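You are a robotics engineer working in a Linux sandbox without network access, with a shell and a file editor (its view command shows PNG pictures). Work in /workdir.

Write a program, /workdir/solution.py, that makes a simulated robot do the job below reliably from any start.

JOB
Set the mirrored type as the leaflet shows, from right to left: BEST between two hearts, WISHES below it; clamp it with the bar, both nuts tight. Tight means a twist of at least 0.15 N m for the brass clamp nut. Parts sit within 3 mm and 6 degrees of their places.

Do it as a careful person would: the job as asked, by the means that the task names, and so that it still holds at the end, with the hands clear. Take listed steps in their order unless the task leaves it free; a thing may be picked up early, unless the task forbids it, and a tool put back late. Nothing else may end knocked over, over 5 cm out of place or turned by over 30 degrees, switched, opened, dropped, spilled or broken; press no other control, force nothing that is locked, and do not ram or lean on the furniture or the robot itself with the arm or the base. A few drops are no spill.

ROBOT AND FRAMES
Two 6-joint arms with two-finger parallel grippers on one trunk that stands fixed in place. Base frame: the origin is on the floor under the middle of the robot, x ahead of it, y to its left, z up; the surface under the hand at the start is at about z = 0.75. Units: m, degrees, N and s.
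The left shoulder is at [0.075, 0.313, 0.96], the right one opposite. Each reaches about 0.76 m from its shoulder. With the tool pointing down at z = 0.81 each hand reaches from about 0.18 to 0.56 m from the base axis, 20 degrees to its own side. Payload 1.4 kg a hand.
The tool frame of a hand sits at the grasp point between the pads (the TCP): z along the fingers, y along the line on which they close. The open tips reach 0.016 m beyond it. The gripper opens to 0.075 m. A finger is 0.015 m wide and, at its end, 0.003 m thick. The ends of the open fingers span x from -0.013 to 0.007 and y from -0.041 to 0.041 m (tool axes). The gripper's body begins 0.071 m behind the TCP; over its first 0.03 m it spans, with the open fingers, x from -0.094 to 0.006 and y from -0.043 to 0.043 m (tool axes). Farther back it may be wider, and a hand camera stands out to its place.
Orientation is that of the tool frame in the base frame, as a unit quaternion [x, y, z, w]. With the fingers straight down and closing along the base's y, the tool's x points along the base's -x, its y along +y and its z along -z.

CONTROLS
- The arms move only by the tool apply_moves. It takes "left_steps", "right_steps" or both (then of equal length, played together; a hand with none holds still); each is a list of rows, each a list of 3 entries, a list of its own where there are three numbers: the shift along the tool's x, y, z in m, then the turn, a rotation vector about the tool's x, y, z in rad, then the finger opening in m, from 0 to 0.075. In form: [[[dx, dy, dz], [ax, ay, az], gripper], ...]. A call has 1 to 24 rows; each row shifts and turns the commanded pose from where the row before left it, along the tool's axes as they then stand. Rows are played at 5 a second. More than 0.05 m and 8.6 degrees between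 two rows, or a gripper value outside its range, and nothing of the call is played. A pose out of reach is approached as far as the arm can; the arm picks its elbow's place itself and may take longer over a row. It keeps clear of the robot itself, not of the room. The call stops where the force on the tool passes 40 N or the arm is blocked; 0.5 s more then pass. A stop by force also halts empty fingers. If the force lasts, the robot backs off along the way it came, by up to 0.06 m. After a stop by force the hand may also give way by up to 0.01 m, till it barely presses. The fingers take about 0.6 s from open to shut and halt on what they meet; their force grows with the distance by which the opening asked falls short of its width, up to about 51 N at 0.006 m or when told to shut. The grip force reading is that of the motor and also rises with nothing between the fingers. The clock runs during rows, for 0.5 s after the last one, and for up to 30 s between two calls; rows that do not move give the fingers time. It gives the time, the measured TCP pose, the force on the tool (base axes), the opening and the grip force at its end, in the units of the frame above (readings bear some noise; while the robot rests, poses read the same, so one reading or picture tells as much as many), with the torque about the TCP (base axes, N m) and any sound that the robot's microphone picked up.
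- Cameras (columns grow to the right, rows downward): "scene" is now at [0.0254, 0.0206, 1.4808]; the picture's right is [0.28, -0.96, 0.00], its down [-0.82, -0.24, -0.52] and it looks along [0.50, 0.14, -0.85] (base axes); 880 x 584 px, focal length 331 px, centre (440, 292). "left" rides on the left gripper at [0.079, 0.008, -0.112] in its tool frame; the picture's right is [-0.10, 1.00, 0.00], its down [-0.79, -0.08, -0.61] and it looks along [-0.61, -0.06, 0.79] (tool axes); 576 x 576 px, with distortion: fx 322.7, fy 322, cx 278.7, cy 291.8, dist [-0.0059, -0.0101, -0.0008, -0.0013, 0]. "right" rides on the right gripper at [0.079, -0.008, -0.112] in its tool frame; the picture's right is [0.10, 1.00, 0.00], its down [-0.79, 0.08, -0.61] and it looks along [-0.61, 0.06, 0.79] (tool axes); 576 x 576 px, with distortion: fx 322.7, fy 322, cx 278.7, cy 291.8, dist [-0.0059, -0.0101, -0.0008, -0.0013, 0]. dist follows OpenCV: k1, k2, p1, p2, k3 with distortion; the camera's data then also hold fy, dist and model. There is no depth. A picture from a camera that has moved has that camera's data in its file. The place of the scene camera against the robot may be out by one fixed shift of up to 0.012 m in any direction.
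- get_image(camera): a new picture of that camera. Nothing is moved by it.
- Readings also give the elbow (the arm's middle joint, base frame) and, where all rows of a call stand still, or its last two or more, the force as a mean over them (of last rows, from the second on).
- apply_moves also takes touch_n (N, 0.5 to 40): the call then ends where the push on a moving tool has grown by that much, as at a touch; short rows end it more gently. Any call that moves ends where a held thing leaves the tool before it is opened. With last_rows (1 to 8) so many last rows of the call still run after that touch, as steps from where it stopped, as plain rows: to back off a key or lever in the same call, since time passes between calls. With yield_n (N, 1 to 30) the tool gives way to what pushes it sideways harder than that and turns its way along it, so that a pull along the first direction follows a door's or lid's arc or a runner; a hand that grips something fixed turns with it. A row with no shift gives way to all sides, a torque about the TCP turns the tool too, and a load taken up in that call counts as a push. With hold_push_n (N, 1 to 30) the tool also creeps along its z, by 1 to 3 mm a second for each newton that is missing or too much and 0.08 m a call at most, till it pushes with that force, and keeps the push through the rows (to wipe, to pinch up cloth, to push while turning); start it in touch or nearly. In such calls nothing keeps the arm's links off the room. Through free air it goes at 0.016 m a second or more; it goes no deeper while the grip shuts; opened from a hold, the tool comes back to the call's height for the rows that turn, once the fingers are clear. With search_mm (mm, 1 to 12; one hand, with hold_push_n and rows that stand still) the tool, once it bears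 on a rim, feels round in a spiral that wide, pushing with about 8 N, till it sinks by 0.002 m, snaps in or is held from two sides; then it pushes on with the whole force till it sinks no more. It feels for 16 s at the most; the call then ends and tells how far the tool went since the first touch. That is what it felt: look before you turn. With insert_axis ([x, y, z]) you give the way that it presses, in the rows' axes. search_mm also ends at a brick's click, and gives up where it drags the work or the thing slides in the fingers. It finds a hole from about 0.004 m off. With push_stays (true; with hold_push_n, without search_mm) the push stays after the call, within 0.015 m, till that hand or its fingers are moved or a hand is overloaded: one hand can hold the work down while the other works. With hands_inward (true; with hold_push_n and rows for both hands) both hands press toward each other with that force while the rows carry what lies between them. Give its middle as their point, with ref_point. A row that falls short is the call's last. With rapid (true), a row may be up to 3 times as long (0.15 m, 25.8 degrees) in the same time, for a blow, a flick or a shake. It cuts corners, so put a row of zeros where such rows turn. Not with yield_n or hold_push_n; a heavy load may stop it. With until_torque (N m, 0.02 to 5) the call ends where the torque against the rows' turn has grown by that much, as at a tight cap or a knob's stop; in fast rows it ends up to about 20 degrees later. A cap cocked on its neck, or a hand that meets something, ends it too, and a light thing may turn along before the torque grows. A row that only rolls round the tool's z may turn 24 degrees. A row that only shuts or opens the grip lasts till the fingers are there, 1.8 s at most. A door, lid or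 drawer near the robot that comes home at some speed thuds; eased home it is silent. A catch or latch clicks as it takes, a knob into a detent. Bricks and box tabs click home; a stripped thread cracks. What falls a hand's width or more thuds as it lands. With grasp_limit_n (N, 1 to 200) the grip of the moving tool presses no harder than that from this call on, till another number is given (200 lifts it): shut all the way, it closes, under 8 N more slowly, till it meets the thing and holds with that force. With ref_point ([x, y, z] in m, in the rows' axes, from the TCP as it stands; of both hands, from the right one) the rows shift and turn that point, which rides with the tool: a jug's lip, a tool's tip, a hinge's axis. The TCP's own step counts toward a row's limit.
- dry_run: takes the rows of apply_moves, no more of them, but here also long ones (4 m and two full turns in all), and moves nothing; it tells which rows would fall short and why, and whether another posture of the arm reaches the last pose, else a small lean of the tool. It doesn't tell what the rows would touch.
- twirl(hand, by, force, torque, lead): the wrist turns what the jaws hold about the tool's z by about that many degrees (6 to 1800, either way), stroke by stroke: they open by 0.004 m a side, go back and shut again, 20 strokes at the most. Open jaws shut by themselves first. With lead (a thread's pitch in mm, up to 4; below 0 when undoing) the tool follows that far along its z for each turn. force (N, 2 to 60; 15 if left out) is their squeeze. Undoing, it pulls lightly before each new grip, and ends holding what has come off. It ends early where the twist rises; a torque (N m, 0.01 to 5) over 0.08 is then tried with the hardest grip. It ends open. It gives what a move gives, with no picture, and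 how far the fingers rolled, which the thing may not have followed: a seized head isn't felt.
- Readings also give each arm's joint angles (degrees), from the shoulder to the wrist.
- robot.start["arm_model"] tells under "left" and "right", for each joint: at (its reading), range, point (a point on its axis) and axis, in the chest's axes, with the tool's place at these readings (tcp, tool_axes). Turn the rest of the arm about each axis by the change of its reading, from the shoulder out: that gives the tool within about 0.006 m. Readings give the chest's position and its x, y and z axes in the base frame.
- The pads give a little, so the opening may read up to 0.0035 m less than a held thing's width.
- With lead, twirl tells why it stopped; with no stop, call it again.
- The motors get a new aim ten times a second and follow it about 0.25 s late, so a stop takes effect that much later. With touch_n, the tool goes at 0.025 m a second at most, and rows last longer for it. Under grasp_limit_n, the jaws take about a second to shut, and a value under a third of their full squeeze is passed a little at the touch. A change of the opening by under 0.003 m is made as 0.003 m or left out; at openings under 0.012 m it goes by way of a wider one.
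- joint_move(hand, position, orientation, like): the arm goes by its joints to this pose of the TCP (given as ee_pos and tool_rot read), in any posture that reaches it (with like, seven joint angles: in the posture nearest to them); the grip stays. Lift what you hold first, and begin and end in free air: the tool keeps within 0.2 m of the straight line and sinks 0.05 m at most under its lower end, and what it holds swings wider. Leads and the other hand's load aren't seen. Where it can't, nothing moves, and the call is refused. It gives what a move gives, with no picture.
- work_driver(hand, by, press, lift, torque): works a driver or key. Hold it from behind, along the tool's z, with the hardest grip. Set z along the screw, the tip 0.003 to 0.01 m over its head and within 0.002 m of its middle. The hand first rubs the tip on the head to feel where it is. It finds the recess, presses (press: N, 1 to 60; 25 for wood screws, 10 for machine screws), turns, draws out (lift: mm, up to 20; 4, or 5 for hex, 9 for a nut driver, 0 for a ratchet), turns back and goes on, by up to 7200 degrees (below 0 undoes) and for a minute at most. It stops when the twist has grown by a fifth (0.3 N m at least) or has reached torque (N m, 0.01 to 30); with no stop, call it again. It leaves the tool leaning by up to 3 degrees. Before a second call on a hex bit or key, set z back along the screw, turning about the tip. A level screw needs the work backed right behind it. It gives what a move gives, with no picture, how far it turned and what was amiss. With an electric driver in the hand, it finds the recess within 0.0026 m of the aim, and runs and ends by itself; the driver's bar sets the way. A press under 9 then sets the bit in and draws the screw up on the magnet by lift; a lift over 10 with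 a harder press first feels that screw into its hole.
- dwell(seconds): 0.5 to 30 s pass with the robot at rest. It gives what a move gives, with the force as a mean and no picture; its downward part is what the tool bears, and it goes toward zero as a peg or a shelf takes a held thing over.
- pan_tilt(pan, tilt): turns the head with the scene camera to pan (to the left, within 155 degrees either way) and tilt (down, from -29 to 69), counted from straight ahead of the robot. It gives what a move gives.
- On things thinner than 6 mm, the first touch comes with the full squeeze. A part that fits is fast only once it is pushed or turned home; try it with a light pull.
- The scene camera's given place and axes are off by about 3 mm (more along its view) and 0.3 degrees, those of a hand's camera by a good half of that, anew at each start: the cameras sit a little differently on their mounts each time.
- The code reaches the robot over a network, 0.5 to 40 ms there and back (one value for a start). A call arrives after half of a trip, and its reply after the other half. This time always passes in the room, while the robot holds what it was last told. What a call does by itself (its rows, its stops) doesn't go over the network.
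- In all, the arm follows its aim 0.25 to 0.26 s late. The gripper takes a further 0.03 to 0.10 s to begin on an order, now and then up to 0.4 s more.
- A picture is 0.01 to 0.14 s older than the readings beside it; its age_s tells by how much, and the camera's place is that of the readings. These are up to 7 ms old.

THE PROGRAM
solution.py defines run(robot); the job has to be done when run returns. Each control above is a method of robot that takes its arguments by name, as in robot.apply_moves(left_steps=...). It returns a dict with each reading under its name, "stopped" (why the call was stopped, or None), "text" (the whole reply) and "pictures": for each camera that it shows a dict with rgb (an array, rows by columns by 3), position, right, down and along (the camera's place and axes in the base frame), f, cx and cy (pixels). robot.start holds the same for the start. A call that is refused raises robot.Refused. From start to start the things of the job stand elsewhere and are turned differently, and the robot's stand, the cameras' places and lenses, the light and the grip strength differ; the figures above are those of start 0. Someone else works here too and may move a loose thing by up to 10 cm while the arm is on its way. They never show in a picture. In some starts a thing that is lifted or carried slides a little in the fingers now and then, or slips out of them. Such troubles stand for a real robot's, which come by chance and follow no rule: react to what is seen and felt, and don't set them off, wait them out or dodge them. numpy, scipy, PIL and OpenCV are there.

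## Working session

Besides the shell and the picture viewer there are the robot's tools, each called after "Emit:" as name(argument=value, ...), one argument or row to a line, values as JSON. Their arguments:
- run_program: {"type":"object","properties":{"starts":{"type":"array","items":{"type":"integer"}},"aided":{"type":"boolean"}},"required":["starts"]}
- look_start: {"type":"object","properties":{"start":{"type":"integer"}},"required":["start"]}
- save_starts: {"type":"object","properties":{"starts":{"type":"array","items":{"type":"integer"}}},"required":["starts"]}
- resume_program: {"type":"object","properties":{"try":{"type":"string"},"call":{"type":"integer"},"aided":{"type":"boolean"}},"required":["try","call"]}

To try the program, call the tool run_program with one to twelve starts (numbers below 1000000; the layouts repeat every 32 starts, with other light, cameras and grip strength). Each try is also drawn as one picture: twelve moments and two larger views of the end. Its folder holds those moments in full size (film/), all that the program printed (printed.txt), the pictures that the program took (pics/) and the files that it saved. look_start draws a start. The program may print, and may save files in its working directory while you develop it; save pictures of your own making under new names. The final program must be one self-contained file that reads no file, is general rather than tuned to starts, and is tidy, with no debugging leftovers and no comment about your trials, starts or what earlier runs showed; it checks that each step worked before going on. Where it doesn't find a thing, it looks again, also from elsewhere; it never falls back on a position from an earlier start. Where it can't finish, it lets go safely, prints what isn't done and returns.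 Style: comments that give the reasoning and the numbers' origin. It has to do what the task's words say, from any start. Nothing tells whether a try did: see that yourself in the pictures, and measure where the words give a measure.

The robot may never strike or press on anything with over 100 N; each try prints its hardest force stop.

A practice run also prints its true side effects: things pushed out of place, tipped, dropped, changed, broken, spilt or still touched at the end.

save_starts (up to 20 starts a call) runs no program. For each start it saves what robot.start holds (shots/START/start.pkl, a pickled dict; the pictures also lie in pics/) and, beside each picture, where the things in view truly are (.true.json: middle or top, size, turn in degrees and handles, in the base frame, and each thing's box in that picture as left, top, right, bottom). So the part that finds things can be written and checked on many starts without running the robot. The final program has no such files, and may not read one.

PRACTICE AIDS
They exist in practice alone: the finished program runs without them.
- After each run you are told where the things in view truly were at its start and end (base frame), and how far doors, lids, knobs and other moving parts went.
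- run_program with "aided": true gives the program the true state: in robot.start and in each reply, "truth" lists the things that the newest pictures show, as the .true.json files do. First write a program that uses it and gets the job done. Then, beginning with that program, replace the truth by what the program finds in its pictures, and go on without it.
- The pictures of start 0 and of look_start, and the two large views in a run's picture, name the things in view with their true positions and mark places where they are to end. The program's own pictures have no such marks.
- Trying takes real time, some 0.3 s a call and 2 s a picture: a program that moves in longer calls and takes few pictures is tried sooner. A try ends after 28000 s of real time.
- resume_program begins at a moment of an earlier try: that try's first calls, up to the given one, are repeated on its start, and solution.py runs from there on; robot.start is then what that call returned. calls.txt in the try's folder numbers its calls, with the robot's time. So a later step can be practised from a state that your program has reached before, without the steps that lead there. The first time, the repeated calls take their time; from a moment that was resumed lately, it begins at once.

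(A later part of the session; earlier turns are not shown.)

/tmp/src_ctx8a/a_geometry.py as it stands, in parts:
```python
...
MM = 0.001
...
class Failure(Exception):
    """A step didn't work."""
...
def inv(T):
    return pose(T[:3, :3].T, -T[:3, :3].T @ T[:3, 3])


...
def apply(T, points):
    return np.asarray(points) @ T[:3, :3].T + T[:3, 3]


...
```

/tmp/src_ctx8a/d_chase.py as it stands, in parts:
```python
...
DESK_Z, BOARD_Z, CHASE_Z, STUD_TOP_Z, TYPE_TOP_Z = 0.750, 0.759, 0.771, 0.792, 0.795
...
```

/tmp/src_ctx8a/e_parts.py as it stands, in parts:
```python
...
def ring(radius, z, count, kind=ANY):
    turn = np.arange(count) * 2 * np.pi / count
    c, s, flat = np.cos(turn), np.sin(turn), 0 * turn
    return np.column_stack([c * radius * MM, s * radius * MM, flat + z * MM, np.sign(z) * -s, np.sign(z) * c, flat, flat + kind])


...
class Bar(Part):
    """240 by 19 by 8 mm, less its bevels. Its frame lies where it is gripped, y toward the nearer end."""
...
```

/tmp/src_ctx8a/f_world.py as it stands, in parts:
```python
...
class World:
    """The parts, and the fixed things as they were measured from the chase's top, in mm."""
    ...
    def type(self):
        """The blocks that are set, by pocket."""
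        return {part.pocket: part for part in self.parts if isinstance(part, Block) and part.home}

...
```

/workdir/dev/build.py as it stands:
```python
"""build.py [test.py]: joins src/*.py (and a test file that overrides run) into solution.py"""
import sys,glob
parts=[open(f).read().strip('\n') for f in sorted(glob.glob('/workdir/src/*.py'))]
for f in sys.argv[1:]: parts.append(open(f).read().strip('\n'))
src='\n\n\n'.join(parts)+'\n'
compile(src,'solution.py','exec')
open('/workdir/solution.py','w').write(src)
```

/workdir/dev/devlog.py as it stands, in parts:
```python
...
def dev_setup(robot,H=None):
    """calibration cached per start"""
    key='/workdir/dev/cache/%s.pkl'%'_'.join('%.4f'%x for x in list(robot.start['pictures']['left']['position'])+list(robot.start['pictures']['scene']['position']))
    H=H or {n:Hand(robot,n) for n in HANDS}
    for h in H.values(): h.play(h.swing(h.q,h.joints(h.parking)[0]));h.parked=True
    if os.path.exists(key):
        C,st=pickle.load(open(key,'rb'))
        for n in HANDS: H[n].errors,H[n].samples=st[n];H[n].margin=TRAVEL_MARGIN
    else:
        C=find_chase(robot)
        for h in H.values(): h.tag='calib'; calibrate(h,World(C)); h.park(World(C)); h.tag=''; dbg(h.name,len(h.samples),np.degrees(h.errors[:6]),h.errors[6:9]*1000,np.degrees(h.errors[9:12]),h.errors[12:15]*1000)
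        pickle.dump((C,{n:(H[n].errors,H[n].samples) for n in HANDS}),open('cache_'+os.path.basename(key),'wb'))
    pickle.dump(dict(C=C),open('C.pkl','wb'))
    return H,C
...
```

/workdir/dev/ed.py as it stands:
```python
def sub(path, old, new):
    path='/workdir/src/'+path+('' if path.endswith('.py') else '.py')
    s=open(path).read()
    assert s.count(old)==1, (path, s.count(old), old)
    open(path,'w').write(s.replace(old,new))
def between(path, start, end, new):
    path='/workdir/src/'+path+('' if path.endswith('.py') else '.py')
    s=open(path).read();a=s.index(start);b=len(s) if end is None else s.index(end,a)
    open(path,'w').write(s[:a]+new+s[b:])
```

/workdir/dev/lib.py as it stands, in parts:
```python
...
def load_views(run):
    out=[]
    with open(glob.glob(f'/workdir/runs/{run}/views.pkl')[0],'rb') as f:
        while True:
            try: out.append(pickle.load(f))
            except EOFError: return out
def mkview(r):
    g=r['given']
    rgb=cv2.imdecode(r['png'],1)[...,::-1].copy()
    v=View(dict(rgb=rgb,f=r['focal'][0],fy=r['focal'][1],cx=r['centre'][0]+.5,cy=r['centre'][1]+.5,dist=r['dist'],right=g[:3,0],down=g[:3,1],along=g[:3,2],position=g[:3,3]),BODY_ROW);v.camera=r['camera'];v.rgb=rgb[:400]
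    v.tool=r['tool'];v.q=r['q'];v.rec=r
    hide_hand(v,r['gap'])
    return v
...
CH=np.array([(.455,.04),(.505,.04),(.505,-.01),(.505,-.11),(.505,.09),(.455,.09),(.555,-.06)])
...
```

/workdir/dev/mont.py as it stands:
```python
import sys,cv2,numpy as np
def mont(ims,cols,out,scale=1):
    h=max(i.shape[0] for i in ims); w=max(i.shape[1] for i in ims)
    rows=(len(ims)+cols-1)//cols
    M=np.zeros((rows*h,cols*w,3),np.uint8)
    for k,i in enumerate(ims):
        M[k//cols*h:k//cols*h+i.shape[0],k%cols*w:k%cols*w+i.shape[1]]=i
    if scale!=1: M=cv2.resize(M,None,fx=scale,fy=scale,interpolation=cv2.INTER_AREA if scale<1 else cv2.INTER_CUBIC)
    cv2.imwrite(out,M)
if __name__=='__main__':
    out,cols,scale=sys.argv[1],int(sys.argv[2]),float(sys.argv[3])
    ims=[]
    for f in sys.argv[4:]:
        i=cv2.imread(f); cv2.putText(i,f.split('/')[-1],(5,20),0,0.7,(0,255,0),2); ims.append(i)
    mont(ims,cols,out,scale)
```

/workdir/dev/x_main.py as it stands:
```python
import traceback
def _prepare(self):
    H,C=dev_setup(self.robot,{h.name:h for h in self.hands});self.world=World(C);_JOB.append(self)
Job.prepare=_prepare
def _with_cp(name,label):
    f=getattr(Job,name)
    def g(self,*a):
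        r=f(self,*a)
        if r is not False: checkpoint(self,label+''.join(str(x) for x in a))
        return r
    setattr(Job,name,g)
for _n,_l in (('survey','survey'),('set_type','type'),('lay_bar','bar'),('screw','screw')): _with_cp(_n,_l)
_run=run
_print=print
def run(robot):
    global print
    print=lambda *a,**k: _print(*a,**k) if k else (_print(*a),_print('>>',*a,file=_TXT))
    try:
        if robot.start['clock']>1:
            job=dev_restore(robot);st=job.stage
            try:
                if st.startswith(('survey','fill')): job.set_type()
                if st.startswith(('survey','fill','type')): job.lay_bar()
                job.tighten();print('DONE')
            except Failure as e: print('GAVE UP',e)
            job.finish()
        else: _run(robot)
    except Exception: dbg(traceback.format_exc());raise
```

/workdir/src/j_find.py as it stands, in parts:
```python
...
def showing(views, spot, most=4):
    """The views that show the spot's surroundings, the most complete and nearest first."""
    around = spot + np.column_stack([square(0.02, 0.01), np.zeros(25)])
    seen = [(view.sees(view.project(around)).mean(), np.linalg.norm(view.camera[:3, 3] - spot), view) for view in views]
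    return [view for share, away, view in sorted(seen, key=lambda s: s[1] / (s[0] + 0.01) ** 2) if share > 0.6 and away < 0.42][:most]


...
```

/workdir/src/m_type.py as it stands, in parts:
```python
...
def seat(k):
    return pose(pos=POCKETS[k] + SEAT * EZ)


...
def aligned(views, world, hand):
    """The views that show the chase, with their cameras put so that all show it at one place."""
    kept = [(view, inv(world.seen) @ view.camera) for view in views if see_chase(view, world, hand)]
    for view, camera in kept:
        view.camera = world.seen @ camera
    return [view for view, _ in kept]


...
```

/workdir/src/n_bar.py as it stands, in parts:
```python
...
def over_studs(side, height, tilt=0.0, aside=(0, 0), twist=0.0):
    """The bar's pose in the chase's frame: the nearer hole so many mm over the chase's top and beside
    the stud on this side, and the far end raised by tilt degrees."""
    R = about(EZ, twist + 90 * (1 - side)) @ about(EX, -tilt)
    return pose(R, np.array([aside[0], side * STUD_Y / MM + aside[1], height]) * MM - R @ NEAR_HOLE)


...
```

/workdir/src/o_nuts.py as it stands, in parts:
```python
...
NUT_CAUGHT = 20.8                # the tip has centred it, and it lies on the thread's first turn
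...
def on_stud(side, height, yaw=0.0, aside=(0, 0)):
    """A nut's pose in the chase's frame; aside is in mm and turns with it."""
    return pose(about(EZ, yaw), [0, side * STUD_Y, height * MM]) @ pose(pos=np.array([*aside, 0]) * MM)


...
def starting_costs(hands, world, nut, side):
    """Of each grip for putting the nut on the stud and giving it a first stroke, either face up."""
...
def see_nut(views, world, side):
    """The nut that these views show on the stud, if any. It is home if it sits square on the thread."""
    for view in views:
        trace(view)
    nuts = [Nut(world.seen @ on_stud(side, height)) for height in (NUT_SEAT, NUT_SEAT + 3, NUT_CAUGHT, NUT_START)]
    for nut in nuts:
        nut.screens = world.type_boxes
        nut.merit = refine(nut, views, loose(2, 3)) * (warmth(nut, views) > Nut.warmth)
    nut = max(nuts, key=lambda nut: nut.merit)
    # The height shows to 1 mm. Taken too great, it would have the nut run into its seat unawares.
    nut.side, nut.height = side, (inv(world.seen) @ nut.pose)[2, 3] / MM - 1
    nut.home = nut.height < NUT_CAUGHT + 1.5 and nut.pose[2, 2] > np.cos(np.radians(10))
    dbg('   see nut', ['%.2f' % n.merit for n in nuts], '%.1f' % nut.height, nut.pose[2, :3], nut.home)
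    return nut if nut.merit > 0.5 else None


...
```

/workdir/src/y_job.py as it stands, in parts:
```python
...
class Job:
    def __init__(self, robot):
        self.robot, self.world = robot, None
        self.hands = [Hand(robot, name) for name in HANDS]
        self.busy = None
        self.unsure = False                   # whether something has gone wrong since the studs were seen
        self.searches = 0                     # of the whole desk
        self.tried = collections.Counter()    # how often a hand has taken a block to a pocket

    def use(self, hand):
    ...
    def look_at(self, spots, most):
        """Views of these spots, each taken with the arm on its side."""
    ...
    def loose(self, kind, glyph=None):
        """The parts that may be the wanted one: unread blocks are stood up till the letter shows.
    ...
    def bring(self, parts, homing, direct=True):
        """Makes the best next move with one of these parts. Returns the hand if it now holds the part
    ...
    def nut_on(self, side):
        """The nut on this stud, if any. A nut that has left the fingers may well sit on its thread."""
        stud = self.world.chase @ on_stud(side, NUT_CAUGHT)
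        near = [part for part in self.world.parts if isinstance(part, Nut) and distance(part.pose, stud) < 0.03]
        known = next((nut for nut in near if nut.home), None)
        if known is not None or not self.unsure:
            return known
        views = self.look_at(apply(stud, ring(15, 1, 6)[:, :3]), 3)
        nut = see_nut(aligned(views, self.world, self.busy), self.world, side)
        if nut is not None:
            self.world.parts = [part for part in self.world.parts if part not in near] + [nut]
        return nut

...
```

```bash
cd /workdir/dev && cat > /tmp/e4.py <<'E'
import sys;sys.path.insert(0,'/workdir/dev')
from ed import *
sub('y_job','''        self.unsure = False
        if nut is None or not nut.home:
            hand = self.bring([nut] if nut else self.loose(Nut), lambda part: starting_costs(self.hands, self.world, part, side))
''','''        if nut is not None and not nut.home:
            self.bring([nut], anywhere, direct=False)
            return False
        self.unsure = False
        if nut is None:
            hand = self.bring(self.loose(Nut), lambda part: starting_costs(self.hands, self.world, part, side))
''')
E
python3 /tmp/e4.py; cat > t77.py <<'E'
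from lib import *
def dbg(*a):
    if 'see nut' in a[0]: print(*a,end=' ')
for s in (2,5,8,11,12,24):
    run='028_start%d'%s;R=load_views(run);C=pickle.load(open(f'/workdir/runs/{run}/C.pkl','rb'))['C']
    first=[i for i,r in enumerate(R) if r['tag']=='bar'][-1]
    groups=[];
    for i in range(first,len(R)):
        if R[i]['tag']=='survey':
            if R[i-1]['tag']!='survey': groups.append([])
            groups[-1].append(i)
    for g in groups[:3]:
        r=R[g[0]];W=World(C);W.seen=r['seen']
        for kind,T,gl in r['parts']:
            p=globals()[kind](T);p.glyph=gl
            d=[np.linalg.norm(T[:3,3]-(C@seat(j))[:3,3]) for j in range(12)]
            if min(d)<.003: p.home=True;p.pocket=int(np.argmin(d))
            if kind=='Block': W.parts.append(p)
        W.parts.append(Bar(C@over_studs(1,2)))
        for side in (-1,1):
            V=showing([mkview(R[i]) for i in g[:10]],(C@on_stud(side,18))[:3,3],3)
            hand=type('H',(),dict(part=None))()
            V=aligned(V,W,hand)
            c0=np.append(CH[np.argmin(np.linalg.norm(CH-C[:2,3],axis=1))],CHASE_Z)
            tr={tuple(((np.array(t['centre'])-c0)*1000).round().astype(int).tolist()) for i in g[:10] for t in R[i]['truth'] or [] if 'nut' in t['name'] and 'centre' in t and np.linalg.norm(t['centre']-c0-[0,side*.108,.02])<.03}
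            print(s,g[0],side,len(V),end=' ')
            if V: see_nut(V,W,side)
            print(tr)
E
python3 t77.py
```

```text
2 160 -1 2 set()
2 160 1 2 set()
2 174 -1 3 set()
2 174 1 3 set()
5 296 -1 2 set()
5 296 1 2 set()
5 305 -1 3 {(-3, -104, 18)}
5 305 1 3 set()
8 152 -1 3 set()
8 152 1 2 set()
8 162 -1 3 {(-1, -107, 18)}
8 162 1 3 set()
8 189 -1 3 {(-1, -107, 18)}
8 189 1 3 set()
11 159 -1 3 set()
11 159 1 2 set()
11 169 -1 3 {(-1, -107, 17)}
11 169 1 3 set()
12 169 -1 2 set()
12 169 1 2 set()
24 162 -1 2 set()
24 162 1 3 set()
24 174 -1 1 {(0, -107, 15)}
24 174 1 0 set()
24 180 -1 0 {(0, -107, 15)}
24 180 1 0 set()
```

```bash
cd /workdir/dev && sed -i 's/^for s in (2,5,8,11,12,24):/import lib;lib.dbg=dbg\nfor s in (2,5,8,11,12,24):/' t77.py && python3 t77.py
```

```text
2 160 -1 2    see nut ['0.26', '0.21', '0.18', '0.00'] 15.1 [-0.   -0.01  1.  ] True set()
2 160 1 2    see nut ['0.00', '0.00', '0.00', '0.00'] 14.2 [-0.  0.  1.] True set()
2 174 -1 3    see nut ['0.28', '0.21', '0.16', '0.17'] 14.0 [-0.03 -0.02  1.  ] True set()
2 174 1 3    see nut ['0.00', '0.00', '0.00', '0.00'] 14.1 [-0.01  0.    1.  ] True set()
5 296 -1 2    see nut ['0.00', '0.00', '0.00', '0.00'] 13.5 [-0.02 -0.03  1.  ] True set()
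5 296 1 2    see nut ['0.00', '0.00', '0.00', '0.00'] 15.4 [0.01 0.03 1.  ] True set()
5 305 -1 3    see nut ['0.72', '0.73', '0.73', '0.71'] 17.5 [0.01 0.05 1.  ] True {(-3, -104, 18)}
5 305 1 3    see nut ['0.00', '0.33', '0.28', '0.21'] 17.0 [0.   0.02 1.  ] True set()
8 152 -1 3    see nut ['0.00', '0.00', '0.00', '0.00'] 13.7 [0.   0.01 1.  ] True set()
8 152 1 2    see nut ['0.00', '0.00', '0.00', '0.00'] 14.3 [-0.02  0.01  1.  ] True set()
8 162 -1 3    see nut ['0.65', '0.73', '0.72', '0.40'] 17.9 [-0.  0.  1.] True {(-1, -107, 18)}
8 162 1 3    see nut ['0.00', '0.00', '0.00', '0.00'] 14.0 [-0.03 -0.    1.  ] True set()
8 189 -1 3    see nut ['0.46', '0.74', '0.75', '0.32'] 18.3 [-0.01 -0.    1.  ] True {(-1, -107, 18)}
8 189 1 3    see nut ['0.00', '0.00', '0.00', '0.00'] 13.3 [-0.02 -0.    1.  ] True set()
11 159 -1 3    see nut ['0.00', '0.00', '0.00', '0.00'] 14.3 [0.02 0.01 1.  ] True set()
11 159 1 2    see nut ['0.00', '0.00', '0.00', '0.00'] 14.6 [0.02 0.   1.  ] True set()
11 169 -1 3    see nut ['0.77', '0.78', '0.78', '0.32'] 17.1 [-0.03  0.01  1.  ] True {(-1, -107, 17)}
11 169 1 3    see nut ['0.00', '0.00', '0.00', '0.00'] 14.4 [ 0.01 -0.02  1.  ] True set()
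12 169 -1 2    see nut ['0.34', '0.00', '0.00', '0.00'] 13.4 [-0.01 -0.02  1.  ] True set()
12 169 1 2    see nut ['0.00', '0.00', '0.00', '0.00'] 14.0 [-0.02  0.02  1.  ] True set()
24 162 -1 2    see nut ['0.00', '0.00', '0.00', '0.00'] 13.3 [-0.01 -0.01  1.  ] True set()
24 162 1 3    see nut ['0.00', '0.00', '0.00', '0.00'] 15.4 [ 0.01 -0.01  1.  ] True set()
24 174 -1 1    see nut ['0.65', '0.64', '0.62', '0.41'] 14.9 [-0.04  0.01  1.  ] True {(0, -107, 15)}
24 174 1 0 set()
24 180 -1 0 {(0, -107, 15)}
24 180 1 0 set()
```

```bash
cd /workdir/dev && python3 - <<'E'
from ed import *
sub('o_nuts','''    # The height shows to 1 mm. Taken too great, it would have the nut run into its seat unawares.
    nut.side, nut.height = side, (inv(world.seen) @ nut.pose)[2, 3] / MM - 1
    nut.home = nut.height < NUT_CAUGHT + 1.5 and''','''    # The height shows up to 1.5 mm too great, which would have the nut run into its seat unawares.
    nut.side, nut.height = side, (inv(world.seen) @ nut.pose)[2, 3] / MM - 1.5
    nut.home = nut.height < NUT_CAUGHT + 1.5 and''')
sub('y_job','''        views = self.look_at(apply(stud, ring(15, 1, 6)[:, :3]), 3)
        nut = see_nut(aligned(views, self.world, self.busy), self.world, side)
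''','''        views = aligned(self.look_at(apply(stud, ring(15, 1, 6)[:, :3]), 3), self.world, self.busy)
        if not views:
            raise Failure("the stud couldn't be seen")
        nut = see_nut(views, self.world, side)
''')
E
cat t56.py; time python3 t56.py 10 2>&1 | tail -30
```

```text
from lib import *
import lib,types
from t35 import offline_hands
lib.dbg=print
for run in ['014_start'+a for a in sys.argv[1:]] or SURVEYS:
    R,C,TR=dataset(run);V=[mkview(r) for r in R];W=World(C);hands=offline_hands(run)
    W.parts.append(Bar(C@bar_between(np.array([.096,.12,0]),np.array([.096,-.12,0]))))
    sp=desk_grid(C,(-.23,.16),(-.39,.39));l=apply(inv(C),sp);sp=sp[~((l[:,0]>.11)&(l[:,1]>.15))]
    t0=time.time();f=discover(V,W,sp);out=[];t1=time.time()
    false=[(p.name,round(p.merit,2)) for p in f if min(np.linalg.norm(t['p']-p.pose[:3,3]) for t in TR)>.008]
    missed=[t['short'] for t in TR if min(np.linalg.norm(t['p']-p.pose[:3,3]) for p in f)>.008]
    for p in W.parts:
        if isinstance(p,Block) and p.glyph is None:
            t=min(TR,key=lambda t:np.linalg.norm(t['p']-p.pose[:3,3]));p.glyph=t['short'].upper() if len(t['short'])==1 else t['short']
    job=Job.__new__(Job);job.world=W;job.hands=hands
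    def bring(parts,homing,direct):
        m=plan(hands,W,parts[0],homing(parts[0]),direct);out.append('fetch%s%.1f'%(parts[0].glyph,m.cost));
        if m.stopover is not None: parts[0].pose=m.stopover
        else: parts[0].merit=0
    job.bring=bring
    while not job.fetch(): pass
    n=0
    for k in range(12):
        s=''
        for _ in range(5):
            c=[p for p in W.parts if p.glyph==TEXT[k] and not p.home];n+=len(c)
            if not c: s+='none';break
            m,p=min(((plan(hands,W,p,setting_costs(hands,W,p,k)),p) for p in c),key=lambda m:m[0].cost)
            if not np.isfinite(m.cost): s+='INF';W.parts.remove(p);break
            s+='%s%.1f'%(m.hand.name[0],m.cost)+('F' if abs(m.width-.0298)<1e-5 else '')
            if m.stopover is None: p.pose=C@seat(k);p.home=True;p.pocket=k;s+='(%d)'%np.degrees(np.arcsin(obliqueness(m.hand,C@cornered(k,INSIDE,0,(12,9))@m.grip)));break
            p.pose=m.stopover
        out.append(s)
    print(run,C[:2,3],len(f),'false',false,'missed',missed,'%.1fs %.2fs'%(t1-t0,(time.time()-t1)/n),' '.join(out),flush=True)
014_start10 [0.5  0.09] 17 false [] missed [] 6.6s 0.25s l2.4(11) r3.0l2.0(14) l2.8l1.7(14) r2.4l1.4(14) l2.4l1.2(14) r2.1l1.1(14) l2.8r1.6(49) r1.7(74) r2.7l1.8(11) r2.7l1.5(14) l2.7l1.3(14) l2.3l1.1(14)
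real	0m15.351s
user	0m15.464s
sys	0m0.240s
```

```bash
cd /workdir/dev && python3 t56.py 2>&1 | cut -c1-260; cd /workdir
python3 dev/build.py dev/devlog.py dev/x_main.py && python3 -c "import ast;ast.parse(open('solution.py').read())"
```

```text
014_start0 [0.45 0.04] 17 false [] missed [] 6.8s 0.25s r1.9(39) r2.5r1.4(39) l1.8(53) r1.6(49) l3.1l1.8(53) l3.5l1.8(53) l4.3r2.7r1.2(30) r1.2(55) r2.3r1.3(30) r2.4r1.4(39) l1.8(53) l4.7l3.2r1.6(49)
014_start1 [0.45 0.05] 17 false [] missed [] 5.9s 0.27s r2.2r1.2(29) r2.4r1.4(39) l2.9r1.4(39) l1.9(53) l1.9(53) l3.1l1.7(15) l2.6r1.1(20) r1.2(54) r2.2r1.2(29) r1.4(39) l5.4Fl2.9r1.5(39) r2.6r1.6(49)
014_start2 [0.46 0.04] 17 false [] missed [] 5.6s 0.26s l1.9(63) r2.4r1.4(39) l2.0(63) r2.6r1.6(48) l2.7l1.8(53) r2.7l1.6(15) l3.9l2.8r1.2(29) l2.2r1.2(54) r2.9r1.3(29) r2.9r1.4(39) l4.4r1.6(48) l3.6l1.8(53)
014_start3 [0.51 0.04] 17 false [] missed [] 6.6s 0.25s fetchT3.8 l2.8r1.8(49) r2.4(59) l2.5(73) l2.4(15) l3.3l1.7(15) r2.4l1.4(15) l2.6r1.4(39) r1.5(64) r1.6(49) r1.7(49) l2.7l1.9(54) r2.6l1.6(15)
014_start4 [0.51 0.04] 17 false [] missed [] 6.2s 0.25s r3.0r2.0(58) r4.0l2.3(73) l2.1(63) l2.1(15) l1.9(53) l3.4l1.5(15) l1.9(63) l3.2r1.6(48) r2.6r1.6(48) r2.7l1.8(53) l4.5r4.1l1.8(53) r2.8l1.6(15)
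014_start5 [0.46 0.03] 17 false [] missed [] 6.0s 0.27s l1.9(63) r1.4(39) l1.9(53) r1.6(49) l2.7l1.8(53) r2.7l1.8(53) l3.9l2.8r1.2(29) r1.2(54) r2.2r1.2(29) r2.4r1.4(39) l1.9(53) l1.9(15)
014_start6 [0.46 0.04] 17 false [] missed [] 6.7s 0.26s r1.4(39) r1.4(39) l1.8(53) r1.6(49) l2.7l1.8(53) l1.8(53) l2.6r1.2(29) r3.2r1.2(29) r1.3(29) r2.4r1.4(39) l2.6r1.6(49) l1.8(53)
014_start7 [0.45 0.05] 17 false [] missed [] 5.7s 0.27s l2.0(63) r1.2(30) l2.9r1.4(40) r1.6(50) l2.0(54) r2.6l1.6(14) l1.5(54) r2.4r1.2(55) r1.2(30) r1.4(40) l4.4l3.1r1.4(40) l3.9r1.6(50)
014_start8 [ 0.5  -0.01] 17 false [] missed [] 6.0s 0.24s l2.4r1.4(39) r1.6(49) l2.8r1.7(49) r2.2(49) l2.5(73) r3.1l2.1(15) l2.2r1.2(29) r1.2(54) l2.3(73) r1.4(39) l2.2(63) r2.8r1.6(49)
014_start10 [0.5  0.09] 17 false [] missed [] 6.4s 0.24s l2.4(11) r3.0l2.0(14) l2.8l1.7(14) r2.4l1.4(14) l2.4l1.2(14) r2.1l1.1(14) l2.8r1.6(49) r1.7(74) r2.7l1.8(11) r2.7l1.5(14) l2.7l1.3(14) l2.3l1.1(14)
014_start13 [0.46 0.04] 17 false [] missed [] 5.9s 0.26s r1.2(29) r1.4(39) l1.9(53) r1.6(49) l2.7r1.6(49) r3.3l1.7(15) l4.3l2.7r1.1(19) r1.2(54) r1.2(29) r1.4(39) l2.5r1.4(39) l3.6r1.6(49)
014_start14 [ 0.51 -0.02] 17 false [] missed [] 6.1s 0.25s l2.6r1.6(39) r2.6r1.6(49) l2.8r1.8(49) r3.4l2.4(73) l3.5l2.3(73) r3.1l2.1(63) l2.7r1.2(29) r3.1r1.2(54) r1.5(39) r1.4(39) l3.6r1.6(49) l3.1r1.6(49)
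```

Emit:
run_program(
  starts=[18,22,4,5,8,6,15,16,17,19],
  aided=true,
)

```text
start 18: the program ran to its end; ended at 717 s after 569 calls; force stops 0; side effects: none; picture: runs/029_start18/film.png
truly, at the start (base frame, m): heart type block middle [0.502, 0.211, 0.774], turned 20.0 degrees; letter b type block middle [0.558, -0.249, 0.774], turned 117.0 degrees; letter e type block middle [0.475, 0.16, 0.77], turned -50.0 degrees; letter s type block middle [0.389, -0.268, 0.765], turned -73.0 degrees; letter t type block middle [0.647, 0.237, 0.774], turned -9.0 degrees; heart type block middle [0.61, -0.416, 0.76], turned 55.0 degrees; letter w type block middle [0.551, 0.301, 0.76], turned 145.0 degrees; letter i type block middle [0.44, -0.303, 0.765], turned 86.0 degrees; letter s type block middle [0.497, -0.358, 0.774], turned -113.0 degrees; letter h type block middle [0.499, -0.249, 0.774], turned -163.0 degrees; letter e type block middle [0.466, 0.088, 0.76], turned 2.0 degrees; letter s type block middle [0.511, 0.26, 0.774], turned 44.0 degrees; clamp bar middle [0.651, -0.06, 0.771], turned -90.0 degrees; brass clamp nut middle [0.552, -0.332, 0.764], turned -7.0 degrees; brass clamp nut middle [0.628, -0.328, 0.764], turned -2.0 degrees; desk top left drawer middle [0.512, 0.489, 0.636], slid to 0.0 (shut 0.0, open 0.33)
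truly, at the end (base frame, m): heart type block middle [0.577, -0.12, 0.78], turned -90.0 degrees; letter b type block middle [0.577, -0.096, 0.78], turned -89.0 degrees; letter e type block middle [0.46, 0.178, 0.76], turned 75.0 degrees; letter s type block middle [0.389, -0.268, 0.765], turned -73.0 degrees; letter t type block middle [0.647, 0.237, 0.774], turned -9.0 degrees; heart type block middle [0.61, -0.416, 0.76], turned 55.0 degrees; letter w type block middle [0.551, 0.301, 0.76], turned 145.0 degrees; letter i type block middle [0.44, -0.303, 0.765], turned 86.0 degrees; letter s type block middle [0.497, -0.358, 0.774], turned -113.0 degrees; letter h type block middle [0.499, -0.249, 0.774], turned -163.0 degrees; letter e type block middle [0.466, 0.088, 0.76], turned 2.0 degrees; letter s type block middle [0.511, 0.26, 0.774], turned 44.0 degrees; clamp bar middle [0.651, -0.06, 0.771], turned -90.0 degrees; brass clamp nut middle [0.552, -0.332, 0.764], turned -7.0 degrees; brass clamp nut middle [0.628, -0.328, 0.764], turned -2.0 degrees; desk top left drawer middle [0.512, 0.489, 0.636], slid to 0.0 (shut 0.0, open 0.33)
truly, parts that move: desk top left drawer slides from 0 (shut) to 330 (open) mm: 0 at the start, 0 to 0 on the way, 0 at the end; desk top right drawer slides from 0 (shut) to 330 (open) mm: 0 at the start, 0 to 0 on the way, 0 at the end
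Not done: setting the type, laying the bar, tightening the nuts (the block is out of reach).

start 22: the program ran to its end; ended at 1200 s after 802 calls; force stops 0; side effects: none; picture: runs/029_start22/film.png
truly, at the start (base frame, m): heart type block middle [0.49, 0.243, 0.76], turned -6.0 degrees; letter b type block middle [0.456, -0.456, 0.769], turned 161.0 degrees; letter e type block middle [0.599, 0.18, 0.774], turned -90.0 degrees; letter s type block middle [0.586, -0.283, 0.774], turned 111.0 degrees; letter t type block middle [0.487, 0.119, 0.774], turned 46.0 degrees; heart type block middle [0.549, -0.475, 0.76], turned 73.0 degrees; letter w type block middle [0.454, 0.246, 0.76], turned 123.0 degrees; letter i type block middle [0.536, -0.314, 0.774], turned -44.0 degrees; letter s type block middle [0.359, -0.29, 0.765], turned 127.0 degrees; letter h type block middle [0.46, -0.273, 0.774], turned -42.0 degrees; letter e type block middle [0.554, 0.137, 0.774], turned -144.0 degrees; letter s type block middle [0.564, 0.218, 0.774], turned 82.0 degrees; clamp bar middle [0.601, -0.11, 0.771], turned -90.0 degrees; brass clamp nut middle [0.518, -0.403, 0.764], turned 67.0 degrees; brass clamp nut middle [0.605, -0.367, 0.764], turned 23.0 degrees; desk top left drawer middle [0.462, 0.439, 0.636], slid to 0.0 (shut 0.0, open 0.33)
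truly, at the end (base frame, m): heart type block middle [0.527, -0.17, 0.78], turned -90.0 degrees; letter b type block middle [0.526, -0.146, 0.78], turned -90.0 degrees; letter e type block middle [0.483, -0.073, 0.78], turned -90.0 degrees; letter s type block middle [0.483, -0.121, 0.78], turned -90.0 degrees; letter t type block middle [0.527, -0.074, 0.78], turned -90.0 degrees; heart type block middle [0.527, -0.05, 0.78], turned -90.0 degrees; letter w type block middle [0.483, -0.169, 0.78], turned -90.0 degrees; letter i type block middle [0.483, -0.145, 0.78], turned 90.0 degrees; letter s type block middle [0.527, -0.098, 0.78], turned -90.0 degrees; letter h type block middle [0.483, -0.097, 0.78], turned -90.0 degrees; letter e type block middle [0.527, -0.122, 0.78], turned -90.0 degrees; letter s type block middle [0.483, -0.049, 0.78], turned -90.0 degrees; clamp bar middle [0.504, -0.109, 0.777], turned -90.0 degrees; brass clamp nut middle [0.504, -0.217, 0.786], turned -129.0 degrees; brass clamp nut middle [0.505, -0.001, 0.785], turned -6.0 degrees; desk top left drawer middle [0.462, 0.439, 0.636], slid to 0.0 (shut 0.0, open 0.33)
truly, parts that move: desk top left drawer slides from 0 (shut) to 330 (open) mm: 0 at the start, 0 to 0 on the way, 0 at the end; desk top right drawer slides from 0 (shut) to 330 (open) mm: 0 at the start, 0 to 0 on the way, 0 at the end
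The type is set and clamped, and both nuts are tight.

start 4: the program ran to its end; ended at 1634 s after 1091 calls; force stops 0; side effects: none; picture: runs/029_start4/film.png
truly, at the start (base frame, m): heart type block middle [0.413, 0.298, 0.76], turned -36.0 degrees; letter b type block middle [0.605, -0.307, 0.765], turned -83.0 degrees; letter e type block middle [0.568, 0.397, 0.76], turned -104.0 degrees; letter s type block middle [0.52, -0.196, 0.774], turned 80.0 degrees; letter t type block middle [0.454, 0.382, 0.77], turned 9.0 degrees; heart type block middle [0.51, -0.307, 0.769], turned -19.0 degrees; letter i type block middle [0.408, -0.133, 0.76], turned -175.0 degrees; letter s type block middle [0.567, -0.202, 0.774], turned 12.0 degrees; letter h type block middle [0.386, -0.218, 0.765], turned 64.0 degrees; clamp bar middle [0.601, 0.04, 0.771], turned -90.0 degrees; brass clamp nut middle [0.47, -0.274, 0.764], turned -178.0 degrees; brass clamp nut middle [0.312, -0.2, 0.755], turned 158.0 degrees; letter n type block middle [0.479, 0.22, 0.774], turned -90.0 degrees; steel type chase middle [0.505, 0.04, 0.775], turned -90.0 degrees; letter f type block middle [0.539, 0.22, 0.774], turned -90.0 degrees; wood type board middle [0.535, 0.04, 0.758], turned -90.0 degrees
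truly, at the end (base frame, m): heart type block middle [0.525, 0.101, 0.78], turned -90.0 degrees; letter b type block middle [0.525, 0.005, 0.78], turned -90.0 degrees; letter e type block middle [0.482, 0.078, 0.78], turned -90.0 degrees; letter s type block middle [0.482, 0.029, 0.78], turned -90.0 degrees; letter t type block middle [0.525, 0.077, 0.78], turned -90.0 degrees; heart type block middle [0.525, -0.019, 0.78], turned -90.0 degrees; letter w type block middle [0.481, -0.018, 0.78], turned -90.0 degrees; letter i type block middle [0.481, 0.005, 0.78], turned -90.0 degrees; letter s type block middle [0.482, 0.102, 0.78], turned -90.0 degrees; letter h type block middle [0.482, 0.053, 0.78], turned -90.0 degrees; letter e type block middle [0.525, 0.029, 0.78], turned -90.0 degrees; letter s type block middle [0.525, 0.053, 0.78], turned -90.0 degrees; clamp bar middle [0.503, 0.041, 0.777], turned -90.0 degrees; brass clamp nut middle [0.504, 0.149, 0.786], turned 14.0 degrees; brass clamp nut middle [0.503, -0.067, 0.785], turned 74.0 degrees; letter a type block middle [0.538, 0.331, 0.774], turned -90.0 degrees
truly, parts that move: desk top left drawer slides from 0 (shut) to 330 (open) mm: 0 at the start, 0 to 0 on the way, 0 at the end; desk top right drawer slides from 0 (shut) to 330 (open) mm: 0 at the start, 0 to 0 on the way, 0 at the end
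The type is set and clamped, and both nuts are tight.

start 5: the program ran to its end; ended at 1344 s after 936 calls; force stops 0; side effects: none; picture: runs/029_start5/film.png
truly, at the start (base frame, m): letter b type block middle [0.373, -0.139, 0.769], turned -105.0 degrees; letter s type block middle [0.49, -0.162, 0.774], turned 176.0 degrees; heart type block middle [0.489, -0.309, 0.765], turned 47.0 degrees; letter w type block middle [0.515, 0.399, 0.76], turned -58.0 degrees; letter i type block middle [0.395, -0.271, 0.774], turned 119.0 degrees; letter s type block middle [0.314, -0.134, 0.765], turned 83.0 degrees; letter h type block middle [0.455, -0.255, 0.774], turned 0.0 degrees; letter e type block middle [0.549, 0.22, 0.774], turned -90.0 degrees; letter s type block middle [0.392, 0.305, 0.774], turned -114.0 degrees; clamp bar middle [0.551, 0.04, 0.771], turned -90.0 degrees; brass clamp nut middle [0.553, -0.305, 0.755], turned 176.0 degrees; brass clamp nut middle [0.503, -0.223, 0.764], turned 52.0 degrees; letter n type block middle [0.429, 0.22, 0.774], turned -90.0 degrees; steel type chase middle [0.455, 0.04, 0.775], turned -90.0 degrees; letter f type block middle [0.489, 0.22, 0.774], turned -90.0 degrees; wood type board middle [0.485, 0.04, 0.758], turned -90.0 degrees
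truly, at the end (base frame, m): heart type block middle [0.477, -0.019, 0.78], turned -90.0 degrees; letter b type block middle [0.476, 0.005, 0.78], turned -90.0 degrees; letter e type block middle [0.433, 0.077, 0.78], turned -91.0 degrees; letter s type block middle [0.476, 0.053, 0.78], turned -90.0 degrees; letter t type block middle [0.476, 0.077, 0.78], turned -90.0 degrees; heart type block middle [0.477, 0.101, 0.78], turned -90.0 degrees; letter w type block middle [0.432, -0.019, 0.78], turned -90.0 degrees; letter i type block middle [0.432, 0.005, 0.78], turned -90.0 degrees; letter s type block middle [0.432, 0.029, 0.78], turned -90.0 degrees; letter h type block middle [0.432, 0.053, 0.78], turned -90.0 degrees; letter e type block middle [0.476, 0.029, 0.78], turned -90.0 degrees; letter s type block middle [0.433, 0.101, 0.78], turned -90.0 degrees; clamp bar middle [0.454, 0.041, 0.777], turned -90.0 degrees; brass clamp nut middle [0.454, -0.067, 0.786], turned 29.0 degrees; brass clamp nut middle [0.455, 0.149, 0.785], turned -112.0 degrees; letter a type block middle [0.489, 0.331, 0.774], turned -90.0 degrees
The type is set and clamped, and both nuts are tight.

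start 8: the program ran to its end; ended at 1062 s after 677 calls; force stops 0; side effects: none; picture: runs/029_start8/film.png
truly, at the start (base frame, m): heart type block middle [0.484, 0.374, 0.765], turned 67.0 degrees; letter b type block middle [0.502, -0.185, 0.774], turned 159.0 degrees; letter e type block middle [0.586, 0.331, 0.77], turned 38.0 degrees; letter s type block middle [0.599, -0.19, 0.774], turned -90.0 degrees; letter t type block middle [0.567, 0.232, 0.774], turned 28.0 degrees; heart type block middle [0.573, -0.235, 0.774], turned 46.0 degrees; letter w type block middle [0.526, 0.316, 0.774], turned 104.0 degrees; letter i type block middle [0.48, -0.315, 0.774], turned -15.0 degrees; letter s type block middle [0.477, -0.251, 0.774], turned -95.0 degrees; letter h type block middle [0.394, -0.266, 0.765], turned 152.0 degrees; letter e type block middle [0.599, 0.17, 0.774], turned -90.0 degrees; letter s type block middle [0.479, 0.28, 0.774], turned -90.0 degrees; clamp bar middle [0.601, -0.01, 0.771], turned -90.0 degrees; brass clamp nut middle [0.353, -0.186, 0.755], turned -1.0 degrees; brass clamp nut middle [0.574, -0.319, 0.764], turned 134.0 degrees; desk top left drawer middle [0.462, 0.539, 0.636], slid to 0.0 (shut 0.0, open 0.33)
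truly, at the end (base frame, m): heart type block middle [0.526, -0.07, 0.78], turned -91.0 degrees; letter b type block middle [0.526, -0.046, 0.78], turned -89.0 degrees; letter e type block middle [0.482, 0.026, 0.78], turned -90.0 degrees; letter s type block middle [0.483, 0.05, 0.78], turned -90.0 degrees; letter t type block middle [0.527, 0.026, 0.78], turned -90.0 degrees; heart type block middle [0.526, 0.05, 0.78], turned -90.0 degrees; letter w type block middle [0.482, -0.07, 0.78], turned -90.0 degrees; letter i type block middle [0.482, -0.046, 0.78], turned 90.0 degrees; letter s type block middle [0.526, 0.002, 0.78], turned -90.0 degrees; letter h type block middle [0.482, 0.002, 0.78], turned -90.0 degrees; letter e type block middle [0.527, -0.022, 0.78], turned -90.0 degrees; letter s type block middle [0.482, -0.022, 0.78], turned -90.0 degrees; clamp bar middle [0.504, -0.009, 0.777], turned -90.0 degrees; brass clamp nut middle [0.504, -0.118, 0.786], turned -154.0 degrees; brass clamp nut middle [0.505, 0.098, 0.785], turned 76.0 degrees; letter a type block middle [0.539, 0.28, 0.774], turned -90.0 degrees
truly, parts that move: desk top left drawer slides from 0 (shut) to 330 (open) mm: 0 at the start, 0 to 0 on the way, 0 at the end; desk top right drawer slides from 0 (shut) to 330 (open) mm: 0 at the start, 0 to 0 on the way, 0 at the end
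The type is set and clamped, and both nuts are tight.

start 6: the program ran to its end; ended at 998 s after 632 calls; force stops 0; side effects: none; picture: runs/029_start6/film.png
truly, at the start (base frame, m): heart type block middle [0.393, 0.268, 0.774], turned -42.0 degrees; letter e type block middle [0.537, 0.273, 0.774], turned -175.0 degrees; letter s type block middle [0.421, -0.147, 0.774], turned -140.0 degrees; letter t type block middle [0.507, 0.383, 0.77], turned 139.0 degrees; heart type block middle [0.479, -0.253, 0.774], turned -176.0 degrees; letter w type block middle [0.402, 0.416, 0.764], turned 9.0 degrees; letter i type block middle [0.372, -0.284, 0.769], turned -114.0 degrees; letter s type block middle [0.489, -0.14, 0.774], turned -90.0 degrees; letter h type block middle [0.335, -0.193, 0.765], turned 91.0 degrees; letter e type block middle [0.549, 0.22, 0.774], turned -90.0 degrees; letter s type block middle [0.48, 0.265, 0.774], turned -100.0 degrees; clamp bar middle [0.551, 0.04, 0.771], turned -90.0 degrees; brass clamp nut middle [0.416, -0.238, 0.764], turned 100.0 degrees; brass clamp nut middle [0.477, -0.308, 0.755], turned -27.0 degrees; steel type chase middle [0.455, 0.04, 0.775], turned -90.0 degrees; wood type board middle [0.485, 0.04, 0.758], turned -90.0 degrees
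truly, at the end (base frame, m): heart type block middle [0.476, -0.018, 0.78], turned -90.0 degrees; letter b type block middle [0.476, 0.006, 0.78], turned -90.0 degrees; letter e type block middle [0.432, 0.078, 0.78], turned -90.0 degrees; letter s type block middle [0.432, 0.029, 0.78], turned -90.0 degrees; letter t type block middle [0.476, 0.077, 0.78], turned -90.0 degrees; heart type block middle [0.476, 0.101, 0.78], turned -90.0 degrees; letter w type block middle [0.432, -0.018, 0.78], turned -90.0 degrees; letter i type block middle [0.432, 0.006, 0.78], turned -90.0 degrees; letter s type block middle [0.476, 0.054, 0.78], turned -90.0 degrees; letter h type block middle [0.432, 0.054, 0.78], turned -90.0 degrees; letter e type block middle [0.476, 0.029, 0.78], turned -90.0 degrees; letter s type block middle [0.432, 0.102, 0.78], turned -90.0 degrees; clamp bar middle [0.453, 0.041, 0.777], turned -90.0 degrees; brass clamp nut middle [0.454, 0.15, 0.785], turned 1.0 degrees; brass clamp nut middle [0.454, -0.066, 0.786], turned -170.0 degrees; letter a type block middle [0.489, 0.331, 0.774], turned -90.0 degrees
The type is set and clamped, and both nuts are tight.

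start 15: the program ran to its end; ended at 1302 s after 838 calls; force stops 0; side effects: none; picture: runs/029_start15/film.png
truly, at the start (base frame, m): heart type block middle [0.554, 0.347, 0.76], turned 161.0 degrees; letter b type block middle [0.295, -0.192, 0.765], turned -171.0 degrees; letter e type block middle [0.519, 0.349, 0.76], turned 99.0 degrees; letter s type block middle [0.41, -0.239, 0.76], turned 4.0 degrees; letter t type block middle [0.567, 0.216, 0.774], turned 24.0 degrees; heart type block middle [0.512, -0.265, 0.774], turned 99.0 degrees; letter w type block middle [0.496, 0.228, 0.774], turned 8.0 degrees; letter i type block middle [0.457, -0.354, 0.77], turned 27.0 degrees; letter s type block middle [0.506, -0.176, 0.774], turned -93.0 degrees; letter h type block middle [0.61, -0.313, 0.774], turned 57.0 degrees; letter e type block middle [0.599, 0.17, 0.774], turned -90.0 degrees; letter s type block middle [0.446, 0.217, 0.774], turned -92.0 degrees; clamp bar middle [0.601, -0.01, 0.771], turned -90.0 degrees; brass clamp nut middle [0.373, -0.285, 0.755], turned 40.0 degrees; brass clamp nut middle [0.554, -0.309, 0.764], turned -36.0 degrees; letter n type block middle [0.479, 0.17, 0.774], turned -90.0 degrees
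truly, at the end (base frame, m): heart type block middle [0.526, 0.051, 0.78], turned -90.0 degrees; letter b type block middle [0.527, -0.045, 0.78], turned -90.0 degrees; letter e type block middle [0.483, 0.027, 0.78], turned -91.0 degrees; letter s type block middle [0.483, 0.051, 0.78], turned -90.0 degrees; letter t type block middle [0.526, 0.027, 0.78], turned -90.0 degrees; heart type block middle [0.527, -0.069, 0.78], turned -90.0 degrees; letter w type block middle [0.483, -0.069, 0.78], turned -90.0 degrees; letter i type block middle [0.482, -0.045, 0.78], turned 90.0 degrees; letter s type block middle [0.482, -0.021, 0.78], turned -90.0 degrees; letter h type block middle [0.482, 0.003, 0.78], turned -90.0 degrees; letter e type block middle [0.527, -0.021, 0.78], turned -90.0 degrees; letter s type block middle [0.526, 0.003, 0.78], turned -90.0 degrees; clamp bar middle [0.504, -0.008, 0.777], turned -90.0 degrees; brass clamp nut middle [0.504, -0.117, 0.786], turned 126.0 degrees; brass clamp nut middle [0.505, 0.099, 0.785], turned -172.0 degrees; letter a type block middle [0.539, 0.281, 0.774], turned -90.0 degrees
truly, parts that move: desk top right drawer slides from 0 (shut) to 330 (open) mm: 0 at the start, 0 to 0 on the way, 0 at the end
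The type is set and clamped, and both nuts are tight.

start 16: the program ran to its end; ended at 1388 s after 874 calls; force stops 0; side effects: none; picture: runs/029_start16/film.png
truly, at the start (base frame, m): heart type block middle [0.479, 0.275, 0.774], turned -90.0 degrees; letter b type block middle [0.514, -0.125, 0.774], turned 47.0 degrees; letter e type block middle [0.595, 0.355, 0.774], turned -48.0 degrees; letter s type block middle [0.405, -0.176, 0.765], turned 84.0 degrees; letter t type block middle [0.543, 0.389, 0.76], turned 89.0 degrees; heart type block middle [0.456, -0.325, 0.76], turned 10.0 degrees; letter w type block middle [0.605, 0.263, 0.774], turned -2.0 degrees; letter i type block middle [0.592, -0.308, 0.765], turned -75.0 degrees; letter s type block middle [0.58, -0.153, 0.774], turned 114.0 degrees; letter h type block middle [0.52, -0.226, 0.774], turned 166.0 degrees; letter e type block middle [0.482, 0.324, 0.774], turned 114.0 degrees; letter s type block middle [0.48, 0.391, 0.76], turned 105.0 degrees; clamp bar middle [0.601, 0.04, 0.771], turned -90.0 degrees; brass clamp nut middle [0.441, -0.239, 0.764], turned -88.0 degrees; brass clamp nut middle [0.578, -0.198, 0.764], turned -102.0 degrees; letter a type block middle [0.539, 0.33, 0.774], turned -90.0 degrees
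truly, at the end (base frame, m): heart type block middle [0.526, -0.019, 0.78], turned -90.0 degrees; letter b type block middle [0.526, 0.005, 0.78], turned -90.0 degrees; letter e type block middle [0.526, 0.029, 0.78], turned -90.0 degrees; letter s type block middle [0.526, 0.053, 0.78], turned -90.0 degrees; letter t type block middle [0.526, 0.077, 0.78], turned -90.0 degrees; heart type block middle [0.526, 0.101, 0.78], turned -90.0 degrees; letter w type block middle [0.482, -0.019, 0.78], turned -90.0 degrees; letter i type block middle [0.482, 0.005, 0.78], turned 90.0 degrees; letter s type block middle [0.482, 0.102, 0.78], turned -90.0 degrees; letter h type block middle [0.482, 0.054, 0.78], turned -90.0 degrees; letter e type block middle [0.482, 0.078, 0.78], turned -90.0 degrees; letter s type block middle [0.482, 0.03, 0.78], turned -90.0 degrees; clamp bar middle [0.503, 0.041, 0.777], turned -90.0 degrees; brass clamp nut middle [0.504, -0.067, 0.786], turned -154.0 degrees; brass clamp nut middle [0.504, 0.149, 0.785], turned 125.0 degrees; letter a type block middle [0.538, 0.331, 0.774], turned -90.0 degrees
truly, parts that move: desk top right drawer slides from 0 (shut) to 330 (open) mm: 0 at the start, 0 to 0 on the way, 0 at the end
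The type is set and clamped, and both nuts are tight.

start 17: the program ran to its end; ended at 1164 s after 732 calls; force stops 0; side effects: none; picture: runs/029_start17/film.png
truly, at the start (base frame, m): heart type block middle [0.355, 0.306, 0.764], turned -105.0 degrees; letter b type block middle [0.377, -0.314, 0.76], turned 69.0 degrees; letter e type block middle [0.559, 0.193, 0.774], turned 140.0 degrees; letter s type block middle [0.45, -0.236, 0.774], turned 144.0 degrees; letter t type block middle [0.549, 0.275, 0.774], turned -90.0 degrees; heart type block middle [0.294, -0.135, 0.765], turned 28.0 degrees; letter w type block middle [0.404, 0.381, 0.771], turned 142.0 degrees; letter i type block middle [0.284, -0.185, 0.765], turned 119.0 degrees; letter s type block middle [0.543, -0.147, 0.774], turned -22.0 degrees; letter h type block middle [0.467, -0.315, 0.76], turned 122.0 degrees; letter e type block middle [0.505, 0.274, 0.774], turned 100.0 degrees; letter s type block middle [0.429, 0.33, 0.774], turned -90.0 degrees; clamp bar middle [0.551, 0.04, 0.771], turned -90.0 degrees; brass clamp nut middle [0.435, -0.153, 0.764], turned 117.0 degrees; brass clamp nut middle [0.381, -0.234, 0.758], turned 139.0 degrees; letter n type block middle [0.429, 0.22, 0.774], turned -90.0 degrees
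truly, at the end (base frame, m): heart type block middle [0.476, 0.101, 0.78], turned -89.0 degrees; letter b type block middle [0.476, 0.006, 0.78], turned -90.0 degrees; letter e type block middle [0.432, 0.077, 0.78], turned -90.0 degrees; letter s type block middle [0.476, 0.053, 0.78], turned -90.0 degrees; letter t type block middle [0.476, 0.077, 0.78], turned -90.0 degrees; heart type block middle [0.476, -0.018, 0.78], turned -90.0 degrees; letter w type block middle [0.432, -0.018, 0.78], turned -90.0 degrees; letter i type block middle [0.432, 0.005, 0.78], turned -90.0 degrees; letter s type block middle [0.432, 0.101, 0.78], turned -90.0 degrees; letter h type block middle [0.432, 0.053, 0.78], turned -90.0 degrees; letter e type block middle [0.476, 0.029, 0.78], turned -90.0 degrees; letter s type block middle [0.432, 0.029, 0.78], turned -90.0 degrees; clamp bar middle [0.453, 0.041, 0.777], turned -90.0 degrees; brass clamp nut middle [0.454, -0.067, 0.786], turned -92.0 degrees; brass clamp nut middle [0.454, 0.149, 0.785], turned 124.0 degrees; letter a type block middle [0.489, 0.331, 0.774], turned -90.0 degrees
The type is set and clamped, and both nuts are tight.

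start 19: the program ran to its end; ended at 1150 s after 758 calls; force stops 0; side effects: none; picture: runs/029_start19/film.png
truly, at the start (base frame, m): heart type block middle [0.444, 0.264, 0.774], turned -134.0 degrees; letter b type block middle [0.596, -0.172, 0.774], turned 32.0 degrees; letter e type block middle [0.549, 0.223, 0.774], turned 21.0 degrees; letter s type block middle [0.537, -0.179, 0.774], turned 53.0 degrees; letter t type block middle [0.603, 0.332, 0.77], turned -146.0 degrees; heart type block middle [0.603, -0.243, 0.774], turned 159.0 degrees; letter w type block middle [0.463, 0.342, 0.76], turned 68.0 degrees; letter i type block middle [0.395, -0.179, 0.765], turned 172.0 degrees; letter s type block middle [0.531, -0.376, 0.764], turned 6.0 degrees; letter h type block middle [0.458, -0.321, 0.774], turned 141.0 degrees; letter e type block middle [0.599, 0.17, 0.774], turned -90.0 degrees; letter s type block middle [0.419, 0.206, 0.76], turned 170.0 degrees; clamp bar middle [0.601, -0.01, 0.771], turned -90.0 degrees; brass clamp nut middle [0.577, -0.352, 0.762], turned -4.0 degrees; brass clamp nut middle [0.379, -0.284, 0.755], turned -105.0 degrees; letter a type block middle [0.539, 0.28, 0.774], turned -90.0 degrees
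truly, at the end (base frame, m): heart type block middle [0.527, 0.051, 0.78], turned -90.0 degrees; letter b type block middle [0.526, -0.045, 0.78], turned -90.0 degrees; letter e type block middle [0.527, -0.021, 0.78], turned -90.0 degrees; letter s type block middle [0.527, 0.003, 0.78], turned -90.0 degrees; letter t type block middle [0.527, 0.027, 0.78], turned -90.0 degrees; heart type block middle [0.527, -0.069, 0.78], turned -89.0 degrees; letter w type block middle [0.483, -0.069, 0.78], turned -90.0 degrees; letter i type block middle [0.483, -0.045, 0.78], turned -90.0 degrees; letter s type block middle [0.483, 0.051, 0.78], turned -90.0 degrees; letter h type block middle [0.483, 0.003, 0.78], turned -90.0 degrees; letter e type block middle [0.483, 0.027, 0.78], turned -90.0 degrees; letter s type block middle [0.483, -0.021, 0.78], turned -90.0 degrees; clamp bar middle [0.504, -0.008, 0.777], turned -90.0 degrees; brass clamp nut middle [0.505, 0.099, 0.785], turned -117.0 degrees; brass clamp nut middle [0.505, -0.117, 0.786], turned 66.0 degrees; letter a type block middle [0.539, 0.281, 0.774], turned -90.0 degrees
truly, parts that move: desk top right drawer slides from 0 (shut) to 330 (open) mm: 0 at the start, 0 to 0 on the way, 0 at the end
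The type is set and clamped, and both nuts are tight.
```

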